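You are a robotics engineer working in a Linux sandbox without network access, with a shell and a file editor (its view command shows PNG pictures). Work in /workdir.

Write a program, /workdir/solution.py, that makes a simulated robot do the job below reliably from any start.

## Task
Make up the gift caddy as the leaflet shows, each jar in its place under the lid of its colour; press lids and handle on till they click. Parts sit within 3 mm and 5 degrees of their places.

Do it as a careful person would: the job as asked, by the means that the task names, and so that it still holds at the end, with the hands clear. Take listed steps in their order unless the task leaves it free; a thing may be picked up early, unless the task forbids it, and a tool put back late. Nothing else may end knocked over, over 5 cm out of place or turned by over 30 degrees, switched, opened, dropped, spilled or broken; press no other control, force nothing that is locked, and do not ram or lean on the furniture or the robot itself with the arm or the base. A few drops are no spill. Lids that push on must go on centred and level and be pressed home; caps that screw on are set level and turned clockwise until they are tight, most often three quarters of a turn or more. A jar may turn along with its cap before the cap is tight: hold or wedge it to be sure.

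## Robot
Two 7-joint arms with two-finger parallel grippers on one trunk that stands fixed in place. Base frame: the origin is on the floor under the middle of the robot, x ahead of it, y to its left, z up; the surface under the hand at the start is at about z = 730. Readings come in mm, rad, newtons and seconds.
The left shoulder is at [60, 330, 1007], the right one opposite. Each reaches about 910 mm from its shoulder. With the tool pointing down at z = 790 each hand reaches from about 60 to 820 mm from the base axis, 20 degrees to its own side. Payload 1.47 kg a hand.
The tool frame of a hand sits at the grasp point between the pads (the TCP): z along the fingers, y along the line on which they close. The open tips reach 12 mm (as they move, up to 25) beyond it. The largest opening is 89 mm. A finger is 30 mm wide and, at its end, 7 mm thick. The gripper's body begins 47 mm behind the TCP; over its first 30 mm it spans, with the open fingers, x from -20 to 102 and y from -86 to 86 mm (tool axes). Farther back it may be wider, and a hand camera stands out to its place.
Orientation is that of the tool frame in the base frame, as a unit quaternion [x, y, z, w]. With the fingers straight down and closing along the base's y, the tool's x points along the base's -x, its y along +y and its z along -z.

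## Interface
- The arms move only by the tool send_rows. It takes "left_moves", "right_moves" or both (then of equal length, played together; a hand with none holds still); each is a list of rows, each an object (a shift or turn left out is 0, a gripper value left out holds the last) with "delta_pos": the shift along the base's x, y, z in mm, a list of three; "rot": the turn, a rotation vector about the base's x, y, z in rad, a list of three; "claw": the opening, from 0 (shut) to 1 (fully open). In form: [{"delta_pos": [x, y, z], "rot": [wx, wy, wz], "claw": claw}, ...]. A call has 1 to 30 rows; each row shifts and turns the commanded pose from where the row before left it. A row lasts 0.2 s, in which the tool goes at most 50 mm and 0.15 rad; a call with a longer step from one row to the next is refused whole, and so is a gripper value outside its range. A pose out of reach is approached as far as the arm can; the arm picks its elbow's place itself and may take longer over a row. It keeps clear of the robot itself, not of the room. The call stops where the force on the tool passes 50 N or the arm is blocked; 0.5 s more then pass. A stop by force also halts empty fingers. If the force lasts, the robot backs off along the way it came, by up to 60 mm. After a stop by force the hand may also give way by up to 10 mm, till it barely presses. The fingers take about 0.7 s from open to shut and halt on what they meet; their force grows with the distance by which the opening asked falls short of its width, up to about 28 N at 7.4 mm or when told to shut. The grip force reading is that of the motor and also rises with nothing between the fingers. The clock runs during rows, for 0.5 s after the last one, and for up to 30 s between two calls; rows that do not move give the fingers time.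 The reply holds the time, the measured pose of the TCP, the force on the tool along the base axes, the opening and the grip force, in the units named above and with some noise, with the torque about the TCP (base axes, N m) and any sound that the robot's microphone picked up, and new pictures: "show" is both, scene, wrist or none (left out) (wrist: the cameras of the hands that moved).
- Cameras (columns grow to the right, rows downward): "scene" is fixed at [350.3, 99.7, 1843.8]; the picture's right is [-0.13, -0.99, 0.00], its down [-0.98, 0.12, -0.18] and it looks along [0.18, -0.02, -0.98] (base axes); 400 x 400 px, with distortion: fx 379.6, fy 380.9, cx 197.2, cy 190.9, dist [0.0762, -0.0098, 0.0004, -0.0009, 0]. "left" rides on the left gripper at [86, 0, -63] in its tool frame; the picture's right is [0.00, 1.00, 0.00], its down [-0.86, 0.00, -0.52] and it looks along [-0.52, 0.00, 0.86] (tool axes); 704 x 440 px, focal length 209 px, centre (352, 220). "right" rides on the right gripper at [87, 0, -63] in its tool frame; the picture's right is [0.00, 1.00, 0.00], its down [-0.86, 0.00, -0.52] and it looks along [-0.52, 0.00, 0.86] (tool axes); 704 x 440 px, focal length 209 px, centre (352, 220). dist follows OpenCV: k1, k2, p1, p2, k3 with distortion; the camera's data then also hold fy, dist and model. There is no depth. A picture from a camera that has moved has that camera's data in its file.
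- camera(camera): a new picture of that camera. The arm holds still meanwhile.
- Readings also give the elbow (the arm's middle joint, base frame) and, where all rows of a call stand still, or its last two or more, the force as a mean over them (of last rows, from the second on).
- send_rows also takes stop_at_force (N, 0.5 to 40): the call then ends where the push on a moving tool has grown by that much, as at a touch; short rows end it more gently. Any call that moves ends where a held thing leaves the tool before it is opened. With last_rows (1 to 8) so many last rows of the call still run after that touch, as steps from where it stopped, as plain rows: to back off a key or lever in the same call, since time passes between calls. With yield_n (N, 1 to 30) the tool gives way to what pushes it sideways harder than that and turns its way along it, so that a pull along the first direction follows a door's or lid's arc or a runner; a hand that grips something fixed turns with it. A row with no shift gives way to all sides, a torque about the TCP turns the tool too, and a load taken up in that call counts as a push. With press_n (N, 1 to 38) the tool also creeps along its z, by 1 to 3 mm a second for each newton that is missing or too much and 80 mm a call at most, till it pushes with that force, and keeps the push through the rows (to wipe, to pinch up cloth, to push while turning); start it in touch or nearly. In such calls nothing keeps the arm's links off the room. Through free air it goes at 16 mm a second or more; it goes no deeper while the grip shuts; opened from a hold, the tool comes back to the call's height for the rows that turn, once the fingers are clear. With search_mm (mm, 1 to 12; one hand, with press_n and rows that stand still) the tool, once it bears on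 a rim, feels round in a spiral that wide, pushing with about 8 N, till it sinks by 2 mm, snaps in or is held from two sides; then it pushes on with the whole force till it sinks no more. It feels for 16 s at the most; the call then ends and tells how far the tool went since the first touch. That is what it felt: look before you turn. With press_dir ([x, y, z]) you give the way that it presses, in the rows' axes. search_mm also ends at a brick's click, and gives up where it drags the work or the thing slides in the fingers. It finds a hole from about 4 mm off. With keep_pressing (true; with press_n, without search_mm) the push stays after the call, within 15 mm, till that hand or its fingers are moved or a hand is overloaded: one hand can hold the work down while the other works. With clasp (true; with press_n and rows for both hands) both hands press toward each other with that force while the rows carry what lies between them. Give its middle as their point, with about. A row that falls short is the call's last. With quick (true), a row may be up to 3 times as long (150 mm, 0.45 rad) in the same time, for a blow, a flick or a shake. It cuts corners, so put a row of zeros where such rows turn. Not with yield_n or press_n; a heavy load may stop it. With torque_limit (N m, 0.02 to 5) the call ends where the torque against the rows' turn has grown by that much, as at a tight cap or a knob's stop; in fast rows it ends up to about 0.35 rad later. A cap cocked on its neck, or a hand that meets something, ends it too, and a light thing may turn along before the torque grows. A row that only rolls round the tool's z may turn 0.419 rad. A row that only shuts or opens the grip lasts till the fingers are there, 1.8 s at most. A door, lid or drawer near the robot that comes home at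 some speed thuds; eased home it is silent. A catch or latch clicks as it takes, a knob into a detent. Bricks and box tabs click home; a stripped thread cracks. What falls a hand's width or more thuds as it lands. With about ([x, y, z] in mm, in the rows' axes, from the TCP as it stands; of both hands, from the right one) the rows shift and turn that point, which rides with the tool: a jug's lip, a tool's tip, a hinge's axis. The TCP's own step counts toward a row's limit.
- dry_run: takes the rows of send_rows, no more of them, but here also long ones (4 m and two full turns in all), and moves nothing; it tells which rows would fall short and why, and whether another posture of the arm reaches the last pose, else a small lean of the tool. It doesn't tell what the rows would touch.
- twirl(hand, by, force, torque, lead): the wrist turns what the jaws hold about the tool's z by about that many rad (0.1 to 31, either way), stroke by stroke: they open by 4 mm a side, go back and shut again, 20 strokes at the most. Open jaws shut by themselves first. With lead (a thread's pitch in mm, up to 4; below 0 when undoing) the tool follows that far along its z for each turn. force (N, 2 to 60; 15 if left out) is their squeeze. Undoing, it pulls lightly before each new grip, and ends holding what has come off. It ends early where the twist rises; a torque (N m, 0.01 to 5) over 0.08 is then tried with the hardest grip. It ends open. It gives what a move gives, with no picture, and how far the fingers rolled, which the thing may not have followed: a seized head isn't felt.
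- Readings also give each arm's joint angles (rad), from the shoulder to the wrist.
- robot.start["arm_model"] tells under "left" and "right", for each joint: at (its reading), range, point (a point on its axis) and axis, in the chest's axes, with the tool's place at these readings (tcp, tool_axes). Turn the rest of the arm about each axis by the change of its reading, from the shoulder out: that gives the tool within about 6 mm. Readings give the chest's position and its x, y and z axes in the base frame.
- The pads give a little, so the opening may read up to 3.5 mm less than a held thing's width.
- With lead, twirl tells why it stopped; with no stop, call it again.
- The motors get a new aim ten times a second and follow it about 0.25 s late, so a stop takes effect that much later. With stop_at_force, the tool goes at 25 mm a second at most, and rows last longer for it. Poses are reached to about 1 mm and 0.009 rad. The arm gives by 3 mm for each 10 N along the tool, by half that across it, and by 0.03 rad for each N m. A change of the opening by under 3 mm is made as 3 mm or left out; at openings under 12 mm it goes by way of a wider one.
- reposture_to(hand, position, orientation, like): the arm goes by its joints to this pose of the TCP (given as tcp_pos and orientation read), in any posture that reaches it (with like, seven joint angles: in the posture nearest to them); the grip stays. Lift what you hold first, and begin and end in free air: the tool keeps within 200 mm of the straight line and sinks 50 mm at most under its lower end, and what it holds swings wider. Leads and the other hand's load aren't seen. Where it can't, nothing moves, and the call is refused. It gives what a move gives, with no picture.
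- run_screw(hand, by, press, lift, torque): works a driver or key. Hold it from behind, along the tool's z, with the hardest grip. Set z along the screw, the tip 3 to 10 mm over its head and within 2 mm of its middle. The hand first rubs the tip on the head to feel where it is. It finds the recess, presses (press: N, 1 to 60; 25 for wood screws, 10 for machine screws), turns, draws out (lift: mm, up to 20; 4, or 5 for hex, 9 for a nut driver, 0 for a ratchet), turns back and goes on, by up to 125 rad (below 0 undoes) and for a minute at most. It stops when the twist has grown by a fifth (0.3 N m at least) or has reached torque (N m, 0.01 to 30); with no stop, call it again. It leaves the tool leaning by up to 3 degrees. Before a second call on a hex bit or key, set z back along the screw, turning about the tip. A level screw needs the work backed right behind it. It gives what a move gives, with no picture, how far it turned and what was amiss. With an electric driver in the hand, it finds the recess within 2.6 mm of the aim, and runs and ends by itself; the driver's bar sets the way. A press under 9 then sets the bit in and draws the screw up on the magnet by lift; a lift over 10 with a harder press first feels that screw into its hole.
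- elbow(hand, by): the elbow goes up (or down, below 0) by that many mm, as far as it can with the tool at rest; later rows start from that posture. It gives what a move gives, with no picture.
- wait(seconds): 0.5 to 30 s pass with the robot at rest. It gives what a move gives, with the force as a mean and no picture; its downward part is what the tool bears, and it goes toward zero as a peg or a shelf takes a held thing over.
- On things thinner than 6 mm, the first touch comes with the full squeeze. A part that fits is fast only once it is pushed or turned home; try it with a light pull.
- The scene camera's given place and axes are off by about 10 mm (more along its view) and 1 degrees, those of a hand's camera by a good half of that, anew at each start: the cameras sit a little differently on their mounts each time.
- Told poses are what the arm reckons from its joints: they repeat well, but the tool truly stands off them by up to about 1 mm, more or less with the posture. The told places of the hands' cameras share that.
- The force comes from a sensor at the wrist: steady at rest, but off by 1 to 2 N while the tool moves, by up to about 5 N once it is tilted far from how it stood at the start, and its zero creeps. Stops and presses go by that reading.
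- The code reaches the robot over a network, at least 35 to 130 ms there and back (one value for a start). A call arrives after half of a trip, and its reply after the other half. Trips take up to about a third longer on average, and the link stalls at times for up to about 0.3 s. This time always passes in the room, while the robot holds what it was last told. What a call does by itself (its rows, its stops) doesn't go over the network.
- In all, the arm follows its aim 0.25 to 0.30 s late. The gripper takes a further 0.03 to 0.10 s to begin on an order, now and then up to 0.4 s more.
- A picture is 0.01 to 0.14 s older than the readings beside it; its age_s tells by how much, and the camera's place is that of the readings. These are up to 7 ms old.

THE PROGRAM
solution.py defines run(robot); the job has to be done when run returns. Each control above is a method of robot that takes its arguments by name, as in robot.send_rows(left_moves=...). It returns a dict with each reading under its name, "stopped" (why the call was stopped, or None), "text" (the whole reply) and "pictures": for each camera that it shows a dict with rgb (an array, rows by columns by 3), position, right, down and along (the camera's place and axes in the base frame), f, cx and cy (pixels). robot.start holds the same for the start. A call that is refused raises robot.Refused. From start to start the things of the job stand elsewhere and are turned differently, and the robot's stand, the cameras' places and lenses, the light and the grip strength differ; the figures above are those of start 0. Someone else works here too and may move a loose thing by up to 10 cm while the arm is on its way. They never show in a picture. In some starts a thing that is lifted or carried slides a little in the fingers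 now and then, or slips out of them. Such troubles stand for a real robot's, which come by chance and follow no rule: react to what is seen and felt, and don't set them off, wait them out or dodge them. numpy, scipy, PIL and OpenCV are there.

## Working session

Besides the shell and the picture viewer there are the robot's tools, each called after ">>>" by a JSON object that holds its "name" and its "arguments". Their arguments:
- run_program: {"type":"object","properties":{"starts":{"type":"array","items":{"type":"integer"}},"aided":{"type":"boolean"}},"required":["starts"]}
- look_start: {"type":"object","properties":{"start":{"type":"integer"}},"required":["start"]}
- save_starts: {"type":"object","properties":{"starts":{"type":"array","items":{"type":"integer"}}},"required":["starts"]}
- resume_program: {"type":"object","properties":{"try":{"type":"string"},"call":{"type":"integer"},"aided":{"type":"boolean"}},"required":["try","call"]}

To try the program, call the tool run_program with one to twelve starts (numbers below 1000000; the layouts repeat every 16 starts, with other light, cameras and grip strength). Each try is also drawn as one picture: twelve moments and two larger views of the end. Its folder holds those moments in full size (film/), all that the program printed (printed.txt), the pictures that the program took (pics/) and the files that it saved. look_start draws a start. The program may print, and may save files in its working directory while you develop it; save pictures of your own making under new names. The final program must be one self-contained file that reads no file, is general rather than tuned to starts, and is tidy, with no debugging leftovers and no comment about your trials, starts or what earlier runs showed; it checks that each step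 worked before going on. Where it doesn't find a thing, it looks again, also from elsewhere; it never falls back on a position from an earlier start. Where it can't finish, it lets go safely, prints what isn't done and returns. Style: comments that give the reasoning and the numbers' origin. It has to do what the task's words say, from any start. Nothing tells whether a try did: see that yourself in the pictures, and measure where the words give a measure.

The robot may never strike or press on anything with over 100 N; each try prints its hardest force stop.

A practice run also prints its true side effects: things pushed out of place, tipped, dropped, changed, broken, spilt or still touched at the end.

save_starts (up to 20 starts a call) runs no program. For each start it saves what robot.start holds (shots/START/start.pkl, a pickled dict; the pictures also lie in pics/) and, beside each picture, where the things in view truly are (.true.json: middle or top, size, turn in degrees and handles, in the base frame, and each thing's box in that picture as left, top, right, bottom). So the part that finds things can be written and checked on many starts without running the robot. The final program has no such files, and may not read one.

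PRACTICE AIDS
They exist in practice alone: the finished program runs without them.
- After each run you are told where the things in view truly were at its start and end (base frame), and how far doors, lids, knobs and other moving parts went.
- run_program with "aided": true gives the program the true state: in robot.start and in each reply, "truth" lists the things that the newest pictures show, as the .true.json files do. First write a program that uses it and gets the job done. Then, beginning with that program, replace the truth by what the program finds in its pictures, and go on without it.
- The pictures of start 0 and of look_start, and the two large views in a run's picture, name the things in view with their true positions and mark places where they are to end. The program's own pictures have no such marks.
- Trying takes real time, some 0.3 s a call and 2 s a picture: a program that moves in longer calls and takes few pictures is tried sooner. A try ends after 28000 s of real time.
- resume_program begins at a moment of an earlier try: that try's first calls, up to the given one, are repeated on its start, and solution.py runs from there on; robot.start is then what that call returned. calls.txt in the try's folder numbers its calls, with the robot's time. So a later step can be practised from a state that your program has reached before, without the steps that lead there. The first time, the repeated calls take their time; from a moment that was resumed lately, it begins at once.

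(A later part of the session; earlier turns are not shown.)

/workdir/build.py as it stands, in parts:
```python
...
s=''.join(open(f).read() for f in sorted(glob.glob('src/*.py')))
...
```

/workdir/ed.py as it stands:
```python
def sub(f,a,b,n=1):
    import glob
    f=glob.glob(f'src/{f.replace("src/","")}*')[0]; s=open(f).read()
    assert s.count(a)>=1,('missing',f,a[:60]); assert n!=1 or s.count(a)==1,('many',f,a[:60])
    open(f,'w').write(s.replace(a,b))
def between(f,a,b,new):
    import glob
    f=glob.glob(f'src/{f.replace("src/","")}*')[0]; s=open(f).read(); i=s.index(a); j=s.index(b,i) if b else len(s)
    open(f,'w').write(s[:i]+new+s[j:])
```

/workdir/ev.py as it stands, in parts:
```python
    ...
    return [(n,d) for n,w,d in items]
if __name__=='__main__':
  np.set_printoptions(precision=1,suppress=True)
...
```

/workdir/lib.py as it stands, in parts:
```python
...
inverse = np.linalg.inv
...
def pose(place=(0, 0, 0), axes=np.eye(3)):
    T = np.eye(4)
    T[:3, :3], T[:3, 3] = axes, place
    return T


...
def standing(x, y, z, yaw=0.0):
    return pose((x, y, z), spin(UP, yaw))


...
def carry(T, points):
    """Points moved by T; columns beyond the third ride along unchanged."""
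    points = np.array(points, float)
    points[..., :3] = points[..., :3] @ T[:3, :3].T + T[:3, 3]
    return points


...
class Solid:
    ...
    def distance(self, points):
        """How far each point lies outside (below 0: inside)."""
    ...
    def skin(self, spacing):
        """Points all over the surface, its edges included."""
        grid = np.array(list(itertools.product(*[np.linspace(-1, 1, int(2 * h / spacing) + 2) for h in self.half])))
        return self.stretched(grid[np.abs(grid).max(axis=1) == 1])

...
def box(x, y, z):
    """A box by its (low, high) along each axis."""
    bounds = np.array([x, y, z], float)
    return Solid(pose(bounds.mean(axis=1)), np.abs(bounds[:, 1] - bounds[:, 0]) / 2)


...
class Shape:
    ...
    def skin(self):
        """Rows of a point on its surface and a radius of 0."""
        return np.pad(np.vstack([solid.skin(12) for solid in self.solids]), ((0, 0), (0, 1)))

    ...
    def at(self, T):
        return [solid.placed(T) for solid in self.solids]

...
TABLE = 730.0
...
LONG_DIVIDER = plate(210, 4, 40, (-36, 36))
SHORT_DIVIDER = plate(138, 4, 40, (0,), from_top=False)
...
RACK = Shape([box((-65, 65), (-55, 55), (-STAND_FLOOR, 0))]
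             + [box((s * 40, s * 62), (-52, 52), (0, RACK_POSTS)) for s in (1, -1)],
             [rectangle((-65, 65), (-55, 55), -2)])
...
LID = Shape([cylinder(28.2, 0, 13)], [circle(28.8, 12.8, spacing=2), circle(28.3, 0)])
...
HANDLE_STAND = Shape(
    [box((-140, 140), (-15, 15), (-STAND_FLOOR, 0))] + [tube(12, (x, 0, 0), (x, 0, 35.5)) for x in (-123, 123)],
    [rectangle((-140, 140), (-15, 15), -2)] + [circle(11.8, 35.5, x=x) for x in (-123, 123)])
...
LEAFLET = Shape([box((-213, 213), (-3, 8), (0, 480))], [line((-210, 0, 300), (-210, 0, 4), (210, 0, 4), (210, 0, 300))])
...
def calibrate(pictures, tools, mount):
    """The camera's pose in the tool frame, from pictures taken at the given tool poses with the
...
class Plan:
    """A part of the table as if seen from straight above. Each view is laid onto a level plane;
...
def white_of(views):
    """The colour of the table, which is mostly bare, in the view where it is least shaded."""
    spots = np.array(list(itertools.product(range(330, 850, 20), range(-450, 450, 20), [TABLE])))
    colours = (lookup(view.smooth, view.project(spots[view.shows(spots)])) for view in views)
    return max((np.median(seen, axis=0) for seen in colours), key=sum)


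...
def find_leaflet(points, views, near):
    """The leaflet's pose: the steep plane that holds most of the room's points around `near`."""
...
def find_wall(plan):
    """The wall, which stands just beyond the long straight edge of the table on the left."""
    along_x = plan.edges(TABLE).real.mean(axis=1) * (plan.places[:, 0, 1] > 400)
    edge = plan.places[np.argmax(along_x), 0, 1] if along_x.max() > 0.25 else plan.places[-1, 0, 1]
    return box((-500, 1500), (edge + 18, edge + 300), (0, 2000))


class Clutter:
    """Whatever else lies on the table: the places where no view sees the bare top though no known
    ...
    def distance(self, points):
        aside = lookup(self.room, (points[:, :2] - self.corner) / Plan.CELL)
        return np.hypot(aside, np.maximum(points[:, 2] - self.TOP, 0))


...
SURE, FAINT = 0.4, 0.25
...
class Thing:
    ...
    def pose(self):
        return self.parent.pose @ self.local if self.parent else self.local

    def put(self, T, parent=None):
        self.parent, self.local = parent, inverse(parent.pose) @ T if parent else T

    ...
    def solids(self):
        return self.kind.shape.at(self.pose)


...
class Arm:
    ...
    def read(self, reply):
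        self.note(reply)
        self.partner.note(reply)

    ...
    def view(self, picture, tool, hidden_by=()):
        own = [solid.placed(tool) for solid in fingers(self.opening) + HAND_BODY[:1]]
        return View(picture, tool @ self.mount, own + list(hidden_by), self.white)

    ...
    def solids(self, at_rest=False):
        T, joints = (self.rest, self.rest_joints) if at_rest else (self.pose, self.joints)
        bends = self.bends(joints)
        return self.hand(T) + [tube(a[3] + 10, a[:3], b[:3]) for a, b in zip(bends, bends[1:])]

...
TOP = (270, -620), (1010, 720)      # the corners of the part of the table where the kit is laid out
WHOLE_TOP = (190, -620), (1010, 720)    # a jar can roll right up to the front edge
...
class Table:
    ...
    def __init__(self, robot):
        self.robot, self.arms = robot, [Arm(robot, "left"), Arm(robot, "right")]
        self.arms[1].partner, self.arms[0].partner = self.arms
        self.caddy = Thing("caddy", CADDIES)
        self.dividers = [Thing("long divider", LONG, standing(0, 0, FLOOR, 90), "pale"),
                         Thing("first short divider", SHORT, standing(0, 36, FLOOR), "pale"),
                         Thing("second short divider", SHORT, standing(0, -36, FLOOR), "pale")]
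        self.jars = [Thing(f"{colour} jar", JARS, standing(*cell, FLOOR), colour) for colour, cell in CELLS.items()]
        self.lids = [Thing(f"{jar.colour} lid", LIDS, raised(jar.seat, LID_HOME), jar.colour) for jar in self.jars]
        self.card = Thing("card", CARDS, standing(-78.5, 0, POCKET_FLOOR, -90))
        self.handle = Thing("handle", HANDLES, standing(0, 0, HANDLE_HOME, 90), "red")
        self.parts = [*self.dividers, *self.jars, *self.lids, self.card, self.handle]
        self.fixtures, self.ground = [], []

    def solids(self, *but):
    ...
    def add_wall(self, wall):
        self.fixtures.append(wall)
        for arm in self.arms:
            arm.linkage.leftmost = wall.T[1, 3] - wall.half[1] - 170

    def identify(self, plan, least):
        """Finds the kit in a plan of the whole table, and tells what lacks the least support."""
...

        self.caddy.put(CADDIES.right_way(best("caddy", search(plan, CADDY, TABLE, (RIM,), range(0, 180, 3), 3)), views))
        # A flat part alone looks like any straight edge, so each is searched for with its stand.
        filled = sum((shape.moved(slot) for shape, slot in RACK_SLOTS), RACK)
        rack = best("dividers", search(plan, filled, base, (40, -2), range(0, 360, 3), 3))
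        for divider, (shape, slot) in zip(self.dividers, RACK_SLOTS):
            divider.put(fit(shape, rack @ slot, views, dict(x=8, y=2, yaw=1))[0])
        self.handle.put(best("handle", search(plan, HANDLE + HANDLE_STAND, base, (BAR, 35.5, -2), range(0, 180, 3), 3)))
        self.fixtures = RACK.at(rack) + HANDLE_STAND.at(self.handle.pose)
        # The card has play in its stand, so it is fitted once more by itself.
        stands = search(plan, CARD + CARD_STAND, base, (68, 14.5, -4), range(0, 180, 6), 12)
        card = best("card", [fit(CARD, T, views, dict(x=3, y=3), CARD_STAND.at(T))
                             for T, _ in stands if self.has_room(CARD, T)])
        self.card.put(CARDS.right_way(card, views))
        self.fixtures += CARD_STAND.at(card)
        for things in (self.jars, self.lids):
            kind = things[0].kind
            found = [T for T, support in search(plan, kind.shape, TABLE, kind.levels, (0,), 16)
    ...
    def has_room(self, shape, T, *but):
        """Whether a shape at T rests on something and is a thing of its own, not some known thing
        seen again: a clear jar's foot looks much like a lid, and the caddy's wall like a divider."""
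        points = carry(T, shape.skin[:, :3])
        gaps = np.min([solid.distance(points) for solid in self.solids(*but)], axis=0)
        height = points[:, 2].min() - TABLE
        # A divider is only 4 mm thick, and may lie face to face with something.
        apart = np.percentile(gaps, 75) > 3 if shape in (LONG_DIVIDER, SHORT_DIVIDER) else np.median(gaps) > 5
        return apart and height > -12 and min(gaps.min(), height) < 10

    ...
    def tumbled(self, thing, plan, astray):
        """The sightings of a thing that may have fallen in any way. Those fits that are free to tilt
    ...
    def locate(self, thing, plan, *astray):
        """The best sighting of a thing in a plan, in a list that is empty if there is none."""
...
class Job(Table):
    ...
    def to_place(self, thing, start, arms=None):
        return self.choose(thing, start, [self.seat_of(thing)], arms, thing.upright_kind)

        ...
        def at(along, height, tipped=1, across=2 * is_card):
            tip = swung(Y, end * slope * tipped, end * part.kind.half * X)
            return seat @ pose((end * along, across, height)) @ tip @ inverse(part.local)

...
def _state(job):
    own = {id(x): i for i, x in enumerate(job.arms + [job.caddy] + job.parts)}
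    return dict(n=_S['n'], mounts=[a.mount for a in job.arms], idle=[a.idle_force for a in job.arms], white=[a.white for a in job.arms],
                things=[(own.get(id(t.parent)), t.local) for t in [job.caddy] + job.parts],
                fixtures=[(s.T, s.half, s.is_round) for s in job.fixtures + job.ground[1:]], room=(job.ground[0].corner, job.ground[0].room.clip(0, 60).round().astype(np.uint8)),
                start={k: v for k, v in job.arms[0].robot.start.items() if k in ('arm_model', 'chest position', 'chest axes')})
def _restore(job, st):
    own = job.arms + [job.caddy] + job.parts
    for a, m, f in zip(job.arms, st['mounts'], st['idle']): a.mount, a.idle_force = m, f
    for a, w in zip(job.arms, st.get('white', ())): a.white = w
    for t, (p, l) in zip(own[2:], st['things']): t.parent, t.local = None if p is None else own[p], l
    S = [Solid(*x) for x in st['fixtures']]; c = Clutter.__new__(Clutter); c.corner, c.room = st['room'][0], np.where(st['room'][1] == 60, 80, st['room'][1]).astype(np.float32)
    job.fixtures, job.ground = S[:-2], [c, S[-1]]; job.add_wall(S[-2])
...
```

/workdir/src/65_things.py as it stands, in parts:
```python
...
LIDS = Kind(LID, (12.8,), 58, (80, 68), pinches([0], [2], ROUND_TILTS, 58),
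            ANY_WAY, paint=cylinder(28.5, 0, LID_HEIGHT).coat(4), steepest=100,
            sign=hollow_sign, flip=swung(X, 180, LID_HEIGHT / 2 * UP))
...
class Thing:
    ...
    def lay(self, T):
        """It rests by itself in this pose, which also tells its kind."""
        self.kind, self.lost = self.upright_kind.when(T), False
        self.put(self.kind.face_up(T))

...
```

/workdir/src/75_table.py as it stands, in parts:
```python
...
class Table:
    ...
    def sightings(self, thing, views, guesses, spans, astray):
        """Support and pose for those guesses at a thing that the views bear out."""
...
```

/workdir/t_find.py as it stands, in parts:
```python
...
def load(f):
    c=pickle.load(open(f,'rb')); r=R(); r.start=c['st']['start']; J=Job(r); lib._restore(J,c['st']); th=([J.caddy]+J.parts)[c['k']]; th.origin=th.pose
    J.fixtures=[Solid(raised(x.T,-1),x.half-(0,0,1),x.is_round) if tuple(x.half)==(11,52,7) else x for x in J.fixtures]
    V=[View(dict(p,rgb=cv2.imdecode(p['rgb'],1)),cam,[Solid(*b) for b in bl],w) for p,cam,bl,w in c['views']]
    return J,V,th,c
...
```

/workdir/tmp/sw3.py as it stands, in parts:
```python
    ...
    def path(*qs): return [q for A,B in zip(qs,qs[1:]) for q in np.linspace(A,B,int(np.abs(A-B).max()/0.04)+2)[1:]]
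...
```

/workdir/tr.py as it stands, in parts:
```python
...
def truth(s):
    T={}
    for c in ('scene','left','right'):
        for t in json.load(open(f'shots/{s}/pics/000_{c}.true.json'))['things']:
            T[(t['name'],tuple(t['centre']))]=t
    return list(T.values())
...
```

```bash
cd /workdir && cat build.py; ls dev* x_* 2>/dev/null; cat x_cfg.py; awk '$1>=205 && $1<=245' runs/040_start82/calls.txt | awk '{printf "%s:%s%s ", $1,$2,substr($4,1,1)}'
```

```text
"""build.py [dev] [resume=RUN:PART] [extra.py ...] | final"""
import glob,sys,base64,zlib,pickle,ast
s=''.join(open(f).read() for f in sorted(glob.glob('src/*.py')))
open('lib.py','w').write(s+open('dev_log.py').read())
args=sys.argv[1:]
if 'final' in args:
    lines=s.split('\n'); kill=set()
    for node in ast.walk(ast.parse(s)):
        if isinstance(node,ast.Expr) and isinstance(node.value,ast.Call) and getattr(node.value.func,'id','')=='dbg':
            kill|=set(range(node.lineno-1,node.end_lineno))
    s='\n'.join(l for i,l in enumerate(lines) if i not in kill); assert 'dbg' not in s; compile(s,'s','exec')
    open('solution.py','w').write(s)
elif args:
    s+=open('dev_log.py').read()
    for a in args:
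        if a.startswith('resume='):
            run,k=a[7:].split(':'); d=sorted(glob.glob(f'runs/{run}*'))[-1]; b=open(f'{d}/state_{int(k):02d}.pkl','rb').read()
            s+=f"RESUME = {base64.b64encode(zlib.compress(b))!r}\n"; print(d,'call',pickle.loads(b)['n'])
        elif a.endswith('.py'): s+=open(a).read()
    open('solution.py','w').write(s)
dev_log.py
x_cfg.py
x_drop.py
x_start.py
DROP=('divider','handle'); ROWS=(1,5); ORDER=[0,1,2,16]
205:443.7s 206:446.3s 207:448.0s 208:453.6s 209:455.4s 210:459.9s 211:461.5s 212:462.6s 213:463.8s 214:464.8s 215:470.0s 216:472.5r 217:473.5s 218:475.9r 219:477.1s 220:478.1s 221:480.7s 222:482.4s 223:489.1s 224:492.2s 225:493.1s 226:494.3s 227:495.3s 228:499.6r 229:500.6s 230:503.0r 231:504.0s 232:506.7s 233:508.4s 234:511.3s 235:513.6r 236:515.1r 237:516.1s 238:517.1s 239:520.4r 240:521.4s 241:527.2r 242:528.1s 243:540.4r 244:541.4s 245:543.2r 
```

>>> {"name": "save_starts", "arguments": {"starts": [82]}}

```text
shots/82: start.pkl, pics/000_scene.true.json, pics/000_right.true.json, pics/000_left.true.json
```

```bash
cd /workdir && cat runs/040_start82/pics/299_right.json; echo; ls runs/040_start82/pics/*.png | sed 's/.*\///;s/.png//' | tr '\n' ' '; cat dev_log.py | head -70; sed -n 136,150p src/75_table.py; grep -n "STAND_FLOOR =" src/*; grep -n "LEAFLET =" -A6 src/35_kit.py
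```

```text
{"position": [600.7, -59.3, 1020.8], "right": [0.1766, -0.9842, 0.0014], "down": [-0.885, -0.1582, 0.4378], "along": [-0.4307, -0.0785, -0.8991], "f": 209.1, "cx": 352.0, "cy": 220.0, "age_s": 0.105}
000_left 000_right 000_scene 006_left 009_left 012_left 014_left 017_left 019_left 022_left 026_right 028_right 031_right 033_right 036_right 038_right 041_right 049_left 061_left 067_left 077_left 083_left 089_left 092_right 101_left 102_right 109_left 115_left 118_right 127_left 128_right 133_left 139_left 141_right 150_left 151_right 156_left 160_left 166_left 170_left 174_left 180_left 185_left 190_left 195_left 198_left 205_left 207_left 212_left 215_left 220_left 225_left 228_left 233_left 238_left 244_left 248_left 253_left 260_right 268_right 272_left 279_right 282_right 284_right 286_right 288_right 290_right 293_right 295_right 297_right 299_right 302_right 304_right 308_right 312_left 315_left 319_left 

# ---- DEV ONLY: log every call
import pickle as _pk, time as _tm
_S = dict(t=0, truth=[], n=0, f=None)
def dbg(*a, truth=None, loud=False):
    s = ' '.join(str(x) for x in a)
    if truth and _S['truth']:
        thing, T = truth; key = thing.name.split()[-1].replace('jar', 'cracker')
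        c = [t for t in _S['truth'] if key in t['name'] and (thing.colour in (None, 'pale') or key == 'handle' or thing.colour in t['name'])]
        h = dict(caddy=23, divider=20, cracker=35, lid=7, card=34, handle=72)[key]
        mid = carry(T, (-4 * (key == 'caddy'), 0, h))
        if c:
            t = min(c, key=lambda t: np.linalg.norm(mid - t['centre'])); s += f"  ERR {mid - t['centre']}"
    if _S['f'] is None: _S['f'] = open('dbg.txt', 'w')
    print(f"{_S['n']:3d} {_S['t']:5.0f} {s}", file=_S['f'], flush=True)
    if s.startswith('cpu'): print(f"{_S['n']} t{_S['t']:.0f} {s[:150]}")
class _Logged:
    def __init__(s, robot):
        s._r = robot; s.Refused = robot.Refused; s.start = robot.start; s._f = open('log.pkl', 'wb'); s._put('start', {}, robot.start)
    def _put(s, name, kw, r):
        if isinstance(r, dict) and r.get('pictures'):
            r = dict(r, pictures={k: dict(v, rgb=cv2.imencode('.png', v['rgb'])[1]) for k, v in r['pictures'].items()})
        _pk.dump((name, kw, r), s._f); s._f.flush()
    def __getattr__(s, name):
        f = getattr(s._r, name)
        def call(**kw):
            _S['n'] += 1
            try: r = f(**kw)
            except s.Refused as e:
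                s._put(name, kw, 'REFUSED ' + str(e)); dbg('   REFUSED', name, str(e)[:200], loud=True); raise
            s._put(name, kw, r); _S['t'] = r.get('t', _S['t'])
            if r.get('pictures') and r.get('truth'): _S['truth'] = r['truth']
            if r.get('stopped') and 'changed by' not in r['stopped']: dbg('   [stop]', r['stopped'][:150], loud=True)
            if r.get('heard'): dbg('   [heard]', r['heard'], loud=r['heard'] != 'snap')
            return r
        return call
RESUME = None; NOSAVE = False
def _state(job):
    own = {id(x): i for i, x in enumerate(job.arms + [job.caddy] + job.parts)}
    return dict(n=_S['n'], mounts=[a.mount for a in job.arms], idle=[a.idle_force for a in job.arms], white=[a.white for a in job.arms],
                things=[(own.get(id(t.parent)), t.local) for t in [job.caddy] + job.parts],
                fixtures=[(s.T, s.half, s.is_round) for s in job.fixtures + job.ground[1:]], room=(job.ground[0].corner, job.ground[0].room.clip(0, 60).round().astype(np.uint8)),
                start={k: v for k, v in job.arms[0].robot.start.items() if k in ('arm_model', 'chest position', 'chest axes')})
def _restore(job, st):
    own = job.arms + [job.caddy] + job.parts
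    for a, m, f in zip(job.arms, st['mounts'], st['idle']): a.mount, a.idle_force = m, f
    for a, w in zip(job.arms, st.get('white', ())): a.white = w
    for t, (p, l) in zip(own[2:], st['things']): t.parent, t.local = None if p is None else own[p], l
    S = [Solid(*x) for x in st['fixtures']]; c = Clutter.__new__(Clutter); c.corner, c.room = st['room'][0], np.where(st['room'][1] == 60, 80, st['room'][1]).astype(np.float32)
    job.fixtures, job.ground = S[:-2], [c, S[-1]]; job.add_wall(S[-2])
_look = Table.look
def _tagged(job, arm):
    v = _look(job, arm); v.n, v.side = _S['n'], arm.side; return v
Table.look = _tagged
def _record(job, thing, views, spans, frame, T):
    plain = lambda S: [(s.T, s.half, s.is_round) for s in S]
    with open(_S.get('fits', 'fits.pkl'), 'ab') as f:
        _pk.dump(dict(name=thing.name, T=T, frame=frame, spans=spans, held=thing.parent in job.arms, placed=thing.parent is job.caddy, others=plain(job.solids(thing)),
                      views=[(v.n, v.side, v.camera, plain(v.blind)) for v in views if hasattr(v, 'n')], truth=_S['truth']), f)
_fitted = Table.fitted
def _recorded(job, thing, views, spans, frame=None, guess=None, kind=None):
    if guess is None: _record(job, thing, views, spans, frame, thing.pose)
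    return _fitted(job, thing, views, spans, frame, guess, kind)
Table.fitted = _recorded
_persist = Job.persist
def _saving(job, step, *how):
    if step == job.install:
        part = how[0]
        if RESUME and part.parent is job.caddy: return
                else:
                    missing.append(thing.name)
            dbg([(thing.colour, *thing.pose[:2, 3].round().astype(int).tolist()) for thing in things if thing.local is not None])
        return missing

    def fitted(self, thing, views, spans, frame=None, guess=None, kind=None):
        """A thing's pose as new views show it, and its support. The fit starts from its known pose
        and the spans count in a level frame there, unless others are given."""
        guess = thing.pose if guess is None else guess
        frame = standing(*guess[:3, 3], yaw_of(guess)) if frame is None else frame
        local = inverse(frame) @ guess
        riders = [solid for part in self.parts if part.parent is thing
                  for solid in part.kind.shape.at(guess @ part.local)]
        T, support = fit((kind or thing.kind).shape.moved(local), frame, views, spans, self.solids(thing) + riders)
        return T @ local, support
src/35_kit.py:8:STAND_FLOOR = 4.0       # dividers, card and handle wait in stands, this far above the table
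89:LEAFLET = Shape([box((-213, 213), (-3, 8), (0, 480))], [line((-210, 0, 300), (-210, 0, 4), (210, 0, 4), (210, 0, 300))])
```

```bash
cd /workdir && python build.py && cat > tmp/re82.py <<'EOF'
import sys,glob,json,pickle,os,numpy as np,cv2
sys.path.insert(0,'.')
import lib
from lib import *
np.set_printoptions(precision=2,suppress=True,linewidth=200)
D='runs/040_start82/pics/'
class R: start=pickle.load(open('shots/82/start.pkl','rb'))
job=Job(R); told={a.side:a.mount for a in job.arms}
def pic(name):
    p=json.load(open(D+name+'.json')); p['rgb']=cv2.imread(D+name+'.png')[...,::-1].copy(); side=name.split('_')[1]
    cam=pose(p['position'],Rotation.from_matrix(np.c_[p['right'],p['down'],p['along']]).as_matrix())
    return p,cam@inverse(told[side])
names=[os.path.basename(p)[:-4] for p in sorted(glob.glob(D+'*.png'))]
views,points=[],[]
if os.path.exists('tmp/re82.pkl'): lib._restore(job,pickle.load(open('tmp/re82.pkl','rb')))
else:
    for arm in job.arms:
        P,T=zip(*[pic(n) for n in names[3:17] if arm.side in n])
        arm.mount,seen=calibrate(P,T,arm.mount); arm.white=white_of(map(arm.view,P,T)); points.append(seen); views+=map(arm.view,P,T)
    plan=Plan(views,*TOP); print(job.identify(plan,SURE))
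    job.fixtures+=LEAFLET.at(find_leaflet(np.vstack(points),views,job.caddy.pose[:3,3])); job.add_wall(find_wall(plan))
    job.ground=[Clutter(plan,job.solids()),box((200,1200),(-1500,1500),(TABLE-40,TABLE))]
    pickle.dump(lib._state(job),open('tmp/re82.pkl','wb'))
job.caddy.put(standing(705.4,69.3,TABLE,-8))
for p in job.dividers+job.jars: p.local,p.parent,p.done=p.seat,job.caddy,True
for a in job.arms: a.pose,a.joints=a.rest,a.rest_joints
lid=job.lids[0]; lid.origin=lid.pose
def V(*ns):
    out=[]
    for n in names:
        if int(n[:3]) in ns: a=job.arms['right' in n]; out.append(a.view(*pic(n)))
    return out
lib.dbg=lambda *a,**k: print(*a)
if __name__=='__main__':
  hr=Job.has_room
  def has_room(self,shape,T,*but):
    r=hr(self,shape,T,*but); pts=carry(T,shape.skin[:,:3]); g=np.min([s.distance(pts) for s in self.solids(*but)],axis=0)
    print('     room',r,T[:3,3],T[:3,2],np.percentile(g,[0,25,50,75,100])); return r
  Job.has_room=has_room
  print(job.locate(lid,Plan(V(286,288,290,293,295,297,299),*WHOLE_TOP)))
  print(job.locate(lid,Plan(V(302,304,308),*WHOLE_TOP)))
  print(job.locate(lid,Plan(V(312,315,319),*WHOLE_TOP)))
EOF
python tmp/re82.py 2>&1 | cut -c1-170 | head -90
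```

```text
[]
     room False [552.  -8. 730.] [0. 0. 1.] [-3.   -0.07 -0.    2.5   9.  ]
     room True [ 576. -558.  730.] [0. 0. 1.] [163.75 177.19 190.35 206.97 220.12]
  candidate red lid [ 575.14 -558.61  730.  ] [0. 0. 1.] 0.29
  scores [551.8   -7.46 745.48] [100. 100. 100. 100. 100. 100.]
     room True [551.8   -7.46 745.48] [ 0.18 -0.52  0.84] [-5.98  0.95  7.46 18.53 32.26]
  candidate red lid [551.23  -5.74 735.71] [ 0.17 -0.42  0.89] 0.63
     room False [551.23  -5.74 735.71] [ 0.17 -0.42  0.89] [-5.98 -0.41  3.69 10.52 25.67]
     room True [554.35 -14.68 757.19] [-0.18  0.52 -0.84] [-5.78  1.15  8.22 19.09 32.62]
  candidate red lid [553.5  -11.74 749.76] [-0.15  0.35 -0.93] 0.64
     room False [553.5  -11.74 749.76] [-0.15  0.35 -0.93] [-4.32 -0.33  4.4  11.29 26.04]
     room True [553.65  -9.67 743.89] [-0.07 -0.17  0.98] [-5.91  3.16  8.99 14.02 27.8 ]
  candidate red lid [552.93  -9.82 736.71] [-0.01  0.03  1.  ] 0.81
     room False [552.93  -9.82 736.71] [-0.01  0.03  1.  ] [-3.51  1.86  3.83  7.02 15.29]
     room True [552.7  -12.05 757.66] [ 0.07  0.17 -0.98] [-5.11  3.55  9.97 14.45 28.75]
  candidate red lid [552.88 -10.26 750.93] [ 0.03  0.07 -1.  ] 0.62
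     room False [552.88 -10.26 750.93] [ 0.03  0.07 -1.  ] [-4.4   2.14  4.54  7.07 18.98]
     room True [552.46  -7.43 745.85] [ 0.09 -0.58  0.81] [-5.61  0.57  7.11 18.93 32.41]
  candidate red lid [551.81  -5.67 735.69] [ 0.1  -0.42  0.9 ] 0.62
     room False [551.81  -5.67 735.69] [ 0.1  -0.42  0.9 ] [-5.62 -0.42  3.54 10.28 25.46]
     room True [553.73 -15.57 757.16] [-0.09  0.58 -0.81] [-5.05  0.35  7.51 19.1  32.77]
  candidate red lid [552.93 -12.38 749.66] [-0.07  0.42 -0.91] 0.63
     room False [552.93 -12.38 749.66] [-0.07  0.42 -0.91] [-5.45 -0.68  4.13 11.67 27.47]
     room True [553.26  -9.49 743.9 ] [-0.05 -0.18  0.98] [-5.88  3.15  8.72 14.17 28.03]
  candidate red lid [552.97  -9.94 736.84] [-0.01  0.03  1.  ] 0.81
     room False [552.97  -9.94 736.84] [-0.01  0.03  1.  ] [-3.57  2.02  3.88  7.25 15.54]
     room True [552.49 -12.05 757.65] [ 0.05  0.18 -0.98] [-4.9   3.25  9.64 14.83 29.01]
  candidate red lid [552.76  -9.96 750.15] [ 0.01  0.03 -1.  ] 0.69
     room False [552.76  -9.96 750.15] [ 0.01  0.03 -1.  ] [-3.33  2.25  3.79  7.01 17.09]
     room True [552.26  -7.59 746.49] [ 0.07 -0.61  0.79] [-5.11  0.05  7.05 19.01 32.78]
  candidate red lid [552.18  -6.28 736.19] [ 0.05 -0.46  0.89] 0.56
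     room False [552.18  -6.28 736.19] [ 0.05 -0.46  0.89] [-5.77 -0.04  3.54 10.97 26.68]
     room True [553.21 -16.2  757.49] [-0.07  0.61 -0.79] [-4.98  0.53  7.37 19.25 33.15]
  candidate red lid [552.9  -13.61 749.96] [-0.04  0.49 -0.87] 0.58
     room False [552.9  -13.61 749.96] [-0.04  0.49 -0.87] [-5.59 -0.43  4.22 13.12 27.72]
     room True [552.05  -7.34 745.46] [ 0.16 -0.55  0.82] [-5.42  0.66  7.59 18.2  32.12]
  candidate red lid [551.45  -5.88 735.93] [ 0.15 -0.4   0.9 ] 0.62
     room False [551.45  -5.88 735.93] [ 0.15 -0.4   0.9 ] [-5.45 -0.17  3.61 10.76 25.68]
     room True [554.29 -15.09 756.9 ] [-0.16  0.55 -0.82] [-4.68  0.78  7.74 18.48 32.49]
  candidate red lid [553.32 -11.99 749.71] [-0.12  0.38 -0.92] 0.63
     room False [553.32 -11.99 749.71] [-0.12  0.38 -0.92] [-5.28 -0.6   4.71 11.57 26.83]
     room False [553.07 -11.07 730.  ] [0. 0. 1.] [-3.   -0.   -0.    3.19  9.  ]
     room False [553.07 -11.07 743.  ] [ 0. -0. -1.] [-3.   -0.   -0.    3.19  9.  ]
     room True [546.07 -11.07 757.65] [1. 0. 0.] [-4.4   3.71 16.5  29.18 39.59]
  candidate red lid [558.3  -14.39 757.65] [0.97 0.23 0.  ] 0.11
     room True [547.01 -14.57 757.65] [0.87 0.5  0.  ] [-4.4   3.6  16.82 28.56 39.92]
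  candidate red lid [548.46 -17.78 757.65] [0.63 0.77 0.  ] 0.15
     room True [549.57 -17.13 757.65] [0.5  0.87 0.  ] [-4.4   1.28 15.64 27.7  39.95]
  candidate red lid [550.06 -18.29 757.65] [0.32 0.95 0.  ] 0.2
     room True [553.07 -18.07 757.65] [0. 1. 0.] [-4.4  -0.   12.45 26.67 39.65]
  candidate red lid [552.17 -19.01 757.65] [0.1  0.99 0.  ] 0.21
     room True [556.57 -17.13 757.65] [-0.5   0.87  0.  ] [-4.4   1.3  15.64 27.7  39.95]
  candidate red lid [552.97 -12.72 757.65] [-0.37  0.93  0.  ] 0.15
     room True [559.13 -14.57 757.65] [-0.87  0.5   0.  ] [-4.4   3.59 16.82 28.55 39.92]
  candidate red lid [553.45 -10.36 757.65] [-0.65  0.76  0.  ] 0.12
  scores [886.03 -61.86 777.98] [100. 100.  99.  99.  97.  96.]
     room False [886.03 -61.86 777.98] [ 0.86 -0.   -0.52] [-4.53 -0.97 -0.25  2.36  3.04]
     room False [898.01 -61.89 770.72] [-0.86  0.    0.52] [-3.53 -1.97 -1.25  3.36  4.04]
     room False [885.61 -59.43 777.44] [ 0.86 -0.01 -0.5 ] [-4.21 -0.46 -0.34  2.36  2.47]
     room False [897.7  -59.55 770.39] [-0.86  0.01  0.5 ] [-3.21 -1.46 -1.34  3.36  3.47]
     room False [897.29 -62.26 768.84] [-0.85  0.    0.52] [-3.36 -2.18 -1.51  3.64  4.51]
     room False [885.36 -62.21 776.17] [ 0.85 -0.   -0.52] [-4.36 -1.44 -0.51  2.64  3.52]
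     room False [897.   -63.36 768.47] [-0.86 -0.01  0.51] [-3.28 -2.16 -1.56  3.66  4.35]
     room False [884.96 -63.46 775.6 ] [ 0.86  0.01 -0.51] [-4.28 -1.3  -0.56  2.66  3.35]
     room False [885.02 -61.87 757.65] [1. 0. 0.] [-5.33 -1.52  4.48 12.56 24.09]
     room True [885.96 -65.37 757.65] [0.87 0.5  0.  ] [-5.35 -0.31  5.63 14.17 28.23]
  candidate red lid [882.02 -71.24 757.65] [0.96 0.28 0.  ] 0.3
     room True [888.52 -67.93 757.65] [0.5  0.87 0.  ] [-5.06  2.29  7.68 17.06 32.98]
  candidate red lid [888.68 -68.22 757.65] [0.67 0.74 0.  ] 0.25
     room True [892.02 -68.87 757.65] [0. 1. 0.] [-4.83  2.42  9.8  18.52 33.19]
  candidate red lid [898.48 -60.26 757.65] [0.05 1.   0.  ] 0.21
     room True [895.52 -67.93 757.65] [-0.5   0.87  0.  ] [-5.5   1.64  7.2  17.38 33.26]
  candidate red lid [899.33 -62.54 757.65] [-0.67  0.74  0.  ] 0.24
     room True [898.08 -65.37 757.65] [-0.87  0.5   0.  ] [-5.44 -0.06  6.33 14.4  28.64]
  candidate red lid [898.21 -59.36 757.65] [-0.89  0.45  0.  ] 0.32
  scores [ 878.09 -104.56  764.2 ] [100.  99.  97.  96.  95.  95.]
     room False [ 886.3  -116.49  777.19] [ 0.83 -0.01 -0.55] [-4.34 -2.36 -1.09  3.4   5.36]
     room False [ 897.97 -116.57  769.46] [-0.83  0.01  0.55] [-4.38 -2.73 -1.23  4.4   6.36]
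     room False [ 886.88 -115.71  777.34] [ 0.82 -0.02 -0.58] [-4.78 -2.62 -0.53  3.64  6.59]
     room False [ 898.32 -115.99  769.27] [-0.82  0.02  0.58] [-5.49 -3.15 -0.82  4.64  7.58]
     room False [ 892.53 -104.26  759.7 ] [-0.84  0.1   0.54] [-5.45 -3.07 -0.37  4.11  7.61]
     room False [ 880.83 -102.87  767.25] [ 0.84 -0.1  -0.54] [-5.42 -2.52 -0.25  3.11  6.61]
     room True [ 884.07 -111.66  757.65] [0. 1. 0.] [-5.32  1.65  9.11 17.21 26.83]
  candidate red lid [ 900.44 -110.23  757.65] [-0.12  0.99  0.  ] 0.28
     room False [ 890.13 -108.16  757.65] [-0.87  0.5   0.  ] [-5.36 -0.52  4.4  10.35 22.28]
  merits red lid []
[]
     room False [544.  -2. 730.] [0. 0. 1.] [-3.   -0.   -0.    2.73  9.  ]
     room False [750. 156. 730.] [0. 0. 1.] [-7.   -1.23 -0.    0.86  8.22]
     room False [758. 180. 730.] [0. 0. 1.] [-7.   -0.    2.86 14.27 30.91]
```

```bash
cd /workdir && cp -r src old/src_040 && cat > tmp/e7.py <<'EOF'
from ed import *
sub('75','''        self.fixtures, self.ground = [], []
''','''        self.rack, self.fixtures, self.ground = [], [], []
''')
sub('75','''        self.fixtures = RACK.at(rack) + HANDLE_STAND.at(self.handle.pose)
''','''        self.rack = RACK.at(rack)
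        self.fixtures = self.rack + HANDLE_STAND.at(self.handle.pose)
''')
sub('75','''        gaps = np.min([solid.distance(points) for solid in self.solids(*but)], axis=0)
        height = points[:, 2].min() - TABLE
''','''        # A lid is hollow, so it can lie right over the rack's posts; and the rack has nothing round.
        others = [solid for solid in self.solids(*but) if shape is not LID or solid not in self.rack]
        gaps = np.min([solid.distance(points) for solid in others], axis=0)
        height, to_rack = points[:, 2].min() - TABLE, min(solid.distance(points).min() for solid in self.rack)
''')
sub('75','''min(gaps.min(), height) < 10''','''min(gaps.min(), to_rack, height) < 10''')
EOF
PYTHONPATH=. python tmp/e7.py && sed -i 's/job.add_wall(S\[-2\])/job.add_wall(S[-2]); job.rack = S[:3]/' dev_log.py && python build.py && grep -n "__eq__\|^class Solid" -B1 src/30_solids.py; cat > tmp/re82b.py <<'EOF'
exec(open('tmp/re82.py').read().split("if __name__")[0])
lib.dbg=lambda *a,**k: 'candidate' in str(a[0]) or 'scores' in str(a[0]) or print(*a)
for ns in ((286,288,290,293,295,297,299),(279,282,284),(302,304,308),(312,315,319)):
    f=job.locate(lid,Plan(V(*ns),*WHOLE_TOP)); print(ns,[(round(m,2),T[:3,3],T[:3,2]) for m,T in f])
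    if ns[0]==286: T0=f[0][1]
lid.lay(T0); print(lid.pose, lid.kind is LIDS)
c=job.to_place(lid,lid.pose); print(c and (c.arm.side,lid.pose@c.turn@c.grasp))
EOF
python tmp/re82b.py; cat x_drop.py; sed -n '/^class Thing/,$p' src/65_things.py
```

```text
4-
5:class Solid:
  merits red lid [0.54, 0.54, 0.56, 0.69, 0.69]
(286, 288, 290, 293, 295, 297, 299) [(np.float64(0.69), array([552.93,  -9.82, 736.71]), array([-0.01,  0.03,  1.  ]))]
  merits red lid [0.66, 0.67, 0.69, 0.7, 0.7]
(279, 282, 284) [(np.float64(0.7), array([551.96, -10.75, 739.67]), array([0.  , 0.06, 1.  ]))]
  merits red lid [0.73]
(302, 304, 308) [(0.73, array([545.56,  -2.29, 730.  ]), array([0., 0., 1.]))]
  merits red lid [0.6]
(312, 315, 319) [(0.6, array([540.3 , -21.71, 730.  ]), array([0., 0., 1.]))]
[[ -0.95   0.3   -0.01 552.93]
 [ -0.3   -0.95   0.03  -9.82]
 [  0.     0.03   1.   736.71]
 [  0.     0.     0.     1.  ]] True
red lid: left cost 10.3 tilt 16 x -1 yaw -12 -> -15 [ 0.65  0.48 -0.04  1.98 -0.16  0.42  0.54]
('left', array([[  0.94,  -0.22,   0.26, 551.67],
       [ -0.2 ,  -0.98,  -0.09,  -8.74],
       [  0.27,   0.03,  -0.96, 763.23],
       [  0.  ,   0.  ,   0.  ,   1.  ]]))

# ---- DEV ONLY: let things fall on purpose, to practise the recovery
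_send = Arm.send
_dropped = set()
_now = [None]
def _dropping(arm, rows, **o):
    t = arm.load
    if t and t is _now[0] and not o and t.origin is not None and len(rows) > 5 and t.name not in _dropped and any(k in t.name for k in DROP) and 'rot' in rows[0] and abs(t.pose[2, 3] - t.origin[2, 3]) < 20:
        _dropped.add(t.name)
        rng = np.random.default_rng(int(abs(arm.mount[:3, 3].sum()) * 1e4) + len(_dropped))
        k = int(rng.integers(*ROWS))
        rows = [dict(r) for r in rows[:k + 3]]; rows[min(k, len(rows) - 1)]['claw'] = min(1, (arm.opening + 25) / 89)
        _send(arm, rows); r = _send(arm, [dict(delta_pos=[0, 0, 0])] * 2)
        dbg('   DROPPED', t.name, k, arm.opening, loud=True); arm.stopped = 'dropped'; arm.opening = 0
        return r
    return _send(arm, rows, **o)
Arm.send = _dropping
def _practice(job):
    job.survey(); job.face_caddy()
    for k in ORDER:
        part = _now[0] = job.parts[k]
        if part.done or 9 <= k < 15 and not job.parts[k - 6].done: continue
        try: job.persist(job.install, part); dbg('RESULT ok', part.name)
        except (Trouble, job.robot.Refused) as e:
            dbg('RESULT FAIL', part.name, e, loud=True); job.stand_down(); part.lost = False
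            for p in job.parts: p.lost = False
    job.stand_down()
Job.run = _practice
class Thing:
    """A part of the kit. It stands by itself, or rides with a parent: a hand, the caddy, a jar."""

    def __init__(self, name, kind, seat=None, colour=None):
        self.name, self.seat, self.colour = name, seat, colour
        self.kind = self.upright_kind = kind
        self.parent, self.local, self.origin = None, None, None
        self.lost = self.done = False
        self.futile = []        # the directions in which it has been dragged in vain

    @property
    def pose(self):
        return self.parent.pose @ self.local if self.parent else self.local

    def put(self, T, parent=None):
        self.parent, self.local = parent, inverse(parent.pose) @ T if parent else T

    def lay(self, T):
        """It rests by itself in this pose, which also tells its kind."""
        self.kind, self.lost = self.upright_kind.when(T), False
        self.put(self.kind.face_up(T))

    def solids(self):
        return self.kind.shape.at(self.pose)
```

```bash
cd /workdir && cat > tmp/e7.py <<'EOF'
from ed import *
between('75','''        points = carry(T, shape.skin[:, :3])
        # A lid is hollow''','''    def sightings(self''','''        points = carry(T, shape.skin[:, :3])
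        height, distances = points[:, 2].min() - TABLE, {solid: solid.distance(points) for solid in self.solids(*but)}
        rests = height > -12 and min(height, *map(np.min, distances.values())) < 10
        # A lid is hollow, so one that is off the table can hang right over the rack's posts.
        hangs = shape is LID and height > 0.5
        gaps = np.min([gap for solid, gap in distances.items() if not (hangs and solid in self.rack)], axis=0)
        # A divider is only 4 mm thick, and may lie face to face with something.
        return rests and (np.percentile(gaps, 75) > 3 if shape in (LONG_DIVIDER, SHORT_DIVIDER) else np.median(gaps) > 5)

''')
EOF
PYTHONPATH=. python tmp/e7.py && python build.py && sed -n '/def has_room/,/def sightings/p' src/75_table.py | awk '{print length": "$0}' | cut -c1-130; python tmp/re82b.py | head -9; sed -n '/^def pinches/,/^$/p;/^def can_close/,/^$/p' src/*.py; sed -n 70,100p dev_log.py
```

```text
39:     def has_room(self, shape, T, *but):
98:         """Whether a shape at T rests on something and is a thing of its own, not some known thing
101:         seen again: a clear jar's foot looks much like a lid, and the caddy's wall like a divider."""
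44:         points = carry(T, shape.skin[:, :3])
118:         height, distances = points[:, 2].min() - TABLE, {solid: solid.distance(points) for solid in self.solids(*but)}
83:         rests = height > -12 and min(height, *map(np.min, distances.values())) < 10
93:         # A lid is hollow, so one that is off the table can hang right over the rack's posts.
45:         hangs = shape is LID and height > 0.5
110:         gaps = np.min([gap for solid, gap in distances.items() if not (hangs and solid in self.rack)], axis=0)
80:         # A divider is only 4 mm thick, and may lie face to face with something.
121:         return rests and (np.percentile(gaps, 75) > 3 if shape in (LONG_DIVIDER, SHORT_DIVIDER) else np.median(gaps) > 5)
0: 
62:     def sightings(self, thing, views, guesses, spans, astray):
  merits red lid [0.5, 0.56, 0.69, 0.69]
(286, 288, 290, 293, 295, 297, 299) [(np.float64(0.69), array([552.93,  -9.82, 736.71]), array([-0.01,  0.03,  1.  ]))]
  merits red lid [0.66, 0.67, 0.69, 0.7, 0.7]
(279, 282, 284) [(np.float64(0.7), array([551.96, -10.75, 739.67]), array([0.  , 0.06, 1.  ]))]
  merits red lid [0.46]
(302, 304, 308) [(0.46, array([899.66, -54.71, 757.65]), array([ 0.53, -0.85, -0.  ]))]
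  merits red lid [0.46, 0.5, 0.84]
(312, 315, 319) [(0.84, array([890.87, -72.54, 757.65]), array([0.89, 0.45, 0.  ]))]
[[ -0.95   0.3   -0.01 552.93]
def pinches(offsets, levels, tilts, width, yaws=(0,)):
    return [pinch(x, level, yaw, tilt, width)
            for x, level, tilt, yaw in itertools.product(offsets, levels, tilts, yaws)]

def can_close(T, kind, obstacles):
    """Whether nothing else stands between the fingers when they come to grip a thing."""
    return all(clearance(carry(T, hand_skin(opening)), obstacles, 1) > 0
               for opening in range(kind.width, kind.gaps[0], 6))

        if RESUME and part.parent is job.caddy: return
        if 'fits' not in _S and not NOSAVE: _pk.dump(_state(job), open(f'state_{job.parts.index(part):02d}.pkl', 'wb'))
    return _persist(job, step, *how)
Job.persist = _saving
_run = run
def run(robot):
    np.set_printoptions(precision=1, suppress=True, linewidth=170, sign=' ')
    t = _tm.process_time()
    robot = _Logged(robot)
    if RESUME:
        import base64, zlib
        st = _pk.loads(zlib.decompress(base64.b64decode(RESUME))); _S['n'] = st['n']
        robot.start = dict(robot.start, **st['start'])
        robot.start['pictures'] = {h: dict(position=[0, 0, 0], right=X, down=Y, along=UP) for h in ('left', 'right')}
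        Job.survey = lambda job: _restore(job, st)
    job = Job(robot); job.run()
    if _S['truth']:
        r = robot.camera(camera='scene'); _pk.dump(r.get('truth'), open('end_truth.pkl', 'wb'))
    dbg('cpu', round(_tm.process_time() - t), loud=True)
```

```bash
cd /workdir && cat > tmp/e7.py <<'EOF'
from ed import *
between('75','''        points = carry(T, shape.skin[:, :3])
        height, distances''','''    def sightings(self''','''        points, solids = carry(T, shape.skin[:, :3]), self.solids(*but)
        height, gaps = points[:, 2].min() - TABLE, np.array([solid.distance(points) for solid in solids])
        if height < -12 or min(gaps.min(), height) > 10:
            return False
        if shape in (LONG_DIVIDER, SHORT_DIVIDER):
            # It is only 4 mm thick, and may lie face to face with something.
            return np.percentile(gaps.min(axis=0), 75) > 3
        if shape is LID and height > 0.5:
            # It is hollow, so off the table it can hang right over the rack's posts.
            gaps = gaps[[solid not in self.rack for solid in solids]]
        # The leaflet shows the lids nearly life-size; a true one has its middle 7 mm from anything.
        middle = carry(T, [shape.middle])
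        is_picture = shape is LID and any(solid.distance(middle) < 5 for solid in solids if solid not in self.rack)
        return np.median(gaps.min(axis=0)) > 5 and not is_picture

''')
EOF
PYTHONPATH=. python tmp/e7.py && python build.py && python tmp/re82b.py | head -9; sed -n '/^class Solid/,/def entry/p' src/30_solids.py; grep -n "middle" src/30_solids.py; cat > tmp/re82c.py <<'EOF'
exec(open('tmp/re82.py').read().split("if __name__")[0])
leaf=job.fixtures[-2]
def d(*a,truth=None,**k):
    if 'candidate' in str(a[0]) and a[4]>0.35: print(a[1:],'to leaflet',leaf.distance(carry(truth[1],[LID.middle])))
lib.dbg=d
for lid in job.lids:
  for ns in ((312,315,319),(302,304,308),(244,248,253)):
    vs=V(*ns); f=job.tumbled(lid,Plan(vs,(800,-150),(1010,300)),()); print('==',lid.name,ns,[(round(float(m),2),T[:3,3]) for m,T in f if T[0,3]>860][:3])
EOF
python tmp/re82c.py | grep -v "leaflet \[[0-9][0-9][0-9]*\.\|leaflet \[[4-9][0-9]" | cut -c1-200 | head -60
```

```text
  merits red lid [0.5, 0.56, 0.69, 0.69]
(286, 288, 290, 293, 295, 297, 299) [(np.float64(0.69), array([552.93,  -9.82, 736.71]), array([-0.01,  0.03,  1.  ]))]
  merits red lid [0.66, 0.67, 0.69, 0.7, 0.7]
(279, 282, 284) [(np.float64(0.7), array([551.96, -10.75, 739.67]), array([0.  , 0.06, 1.  ]))]
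  merits red lid []
(302, 304, 308) []
  merits red lid [0.21, 0.34]
(312, 315, 319) [(np.float64(0.34), array([621.28,  55.49, 808.73]), array([-0.1 ,  0.17, -0.98]))]
[[ -0.95   0.3   -0.01 552.93]
class Solid:
    """A box, or a cylinder along its own z, given by its pose and half sizes."""

    def __init__(self, T, half, is_round=False):
        self.T, self.half, self.is_round = T, np.array(half, float), is_round
        self.reach = np.linalg.norm(half)

    def placed(self, T):
        return Solid(T @ self.T, self.half, self.is_round)

    def distance(self, points):
        """How far each point lies outside (below 0: inside)."""
        p = np.abs((points - self.T[:3, 3]) @ self.T[:3, :3])
        if self.is_round:
            over = np.c_[np.hypot(p[:, 0], p[:, 1]), p[:, 2]] - self.half[1:]
        else:
            over = p - self.half
        return np.linalg.norm(np.maximum(over, 0), axis=1) + np.minimum(over.max(axis=1), 0)

    def entry(self, eye, points, grow=0.0):
56:        """The faces across the given axes, in patches: rows of a patch's middle and of the way
72:    middle = points.mean(axis=0)
73:    extent = (np.linalg.norm(points - middle, axis=1) + radii).max() + enough
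74:    near = [solid for solid in solids if np.linalg.norm(solid.T[:3, 3] - middle) < extent + solid.reach]
140:    def middle(self):
154:        """The pose with these axes in which its middle is over the origin, its lowest point at that height."""
== red lid (312, 315, 319) []
== red lid (302, 304, 308) []
== red lid (244, 248, 253) []
('yellow lid', array([910.53, -85.58, 787.67]), array([-0.09, -0.58, -0.81]), 0.52) to leaflet [8.25]
== yellow lid (312, 315, 319) [(0.23, array([927.7 , 100.56, 798.47])), (0.24, array([926.84, 101.61, 798.26])), (0.1, array([912.78, -86.93, 787.52]))]
== yellow lid (302, 304, 308) []
== yellow lid (244, 248, 253) [(0.08, array([919.43, 104.15, 779.42])), (0.07, array([920.34, 104.53, 780.11]))]
== green lid (312, 315, 319) [(0.13, array([912.59,  68.76, 775.75]))]
== green lid (302, 304, 308) [(0.22, array([914.28,  65.82, 784.25])), (0.19, array([914.09,  67.11, 788.85]))]
== green lid (244, 248, 253) []
('pink lid', array([907.93, 149.98, 782.12]), array([-0.45,  0.81,  0.38]), 0.45) to leaflet [0.01]
('pink lid', array([902.57, 158.88, 783.4 ]), array([ 0.5 , -0.76, -0.42]), 0.49) to leaflet [2.69]
('pink lid', array([897.49, -57.18, 761.93]), array([-0.14, -0.44, -0.89]), 0.55) to leaflet [9.61]
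('pink lid', array([894.99, -53.47, 759.74]), array([ 0.05, -0.62, -0.78]), 0.43) to leaflet [9.23]
('pink lid', array([896.65, -64.58, 750.91]), array([-0.08,  0.78,  0.62]), 0.52) to leaflet [9.77]
('pink lid', array([895.19, -53.08, 759.58]), array([ 0.1 , -0.77, -0.62]), 0.61) to leaflet [9.24]
== pink lid (312, 315, 319) []
('pink lid', array([911.71, 137.5 , 774.49]), array([-0.35, -0.86,  0.36]), 0.37) to leaflet [7.98]
('pink lid', array([913.68, 141.54, 777.04]), array([-0.44, -0.9 ,  0.  ]), 0.38) to leaflet [9.05]
('pink lid', array([910.46, 134.17, 775.67]), array([-0.37, -0.83,  0.42]), 0.38) to leaflet [6.09]
== pink lid (302, 304, 308) []
('pink lid', array([903.07, 164.4 , 776.28]), array([ 0.51, -0.79, -0.35]), 0.49) to leaflet [6.43]
('pink lid', array([909.46, 154.01, 771.74]), array([-0.5 ,  0.79,  0.34]), 0.49) to leaflet [6.32]
== pink lid (244, 248, 253) []
== blue lid (312, 315, 319) []
== blue lid (302, 304, 308) []
== blue lid (244, 248, 253) []
== orange lid (312, 315, 319) []
('orange lid', array([887.12, 105.7 , 757.65]), array([0.96, 0.28, 0.  ]), 0.39) to leaflet [4.07]
('orange lid', array([890.25, 118.61, 757.65]), array([-0.99,  0.15,  0.  ]), 0.39) to leaflet [-4.33]
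== orange lid (302, 304, 308) []
('orange lid', array([896.84, 110.85, 757.65]), array([-0.72,  0.69,  0.  ]), 0.49) to leaflet [2.91]
== orange lid (244, 248, 253) [(0.48, array([899.12, 106.18, 757.65])), (0.42, array([902.43, 105.63, 757.65])), (0.45, array([905.82, 101.07, 757.65]))]
```

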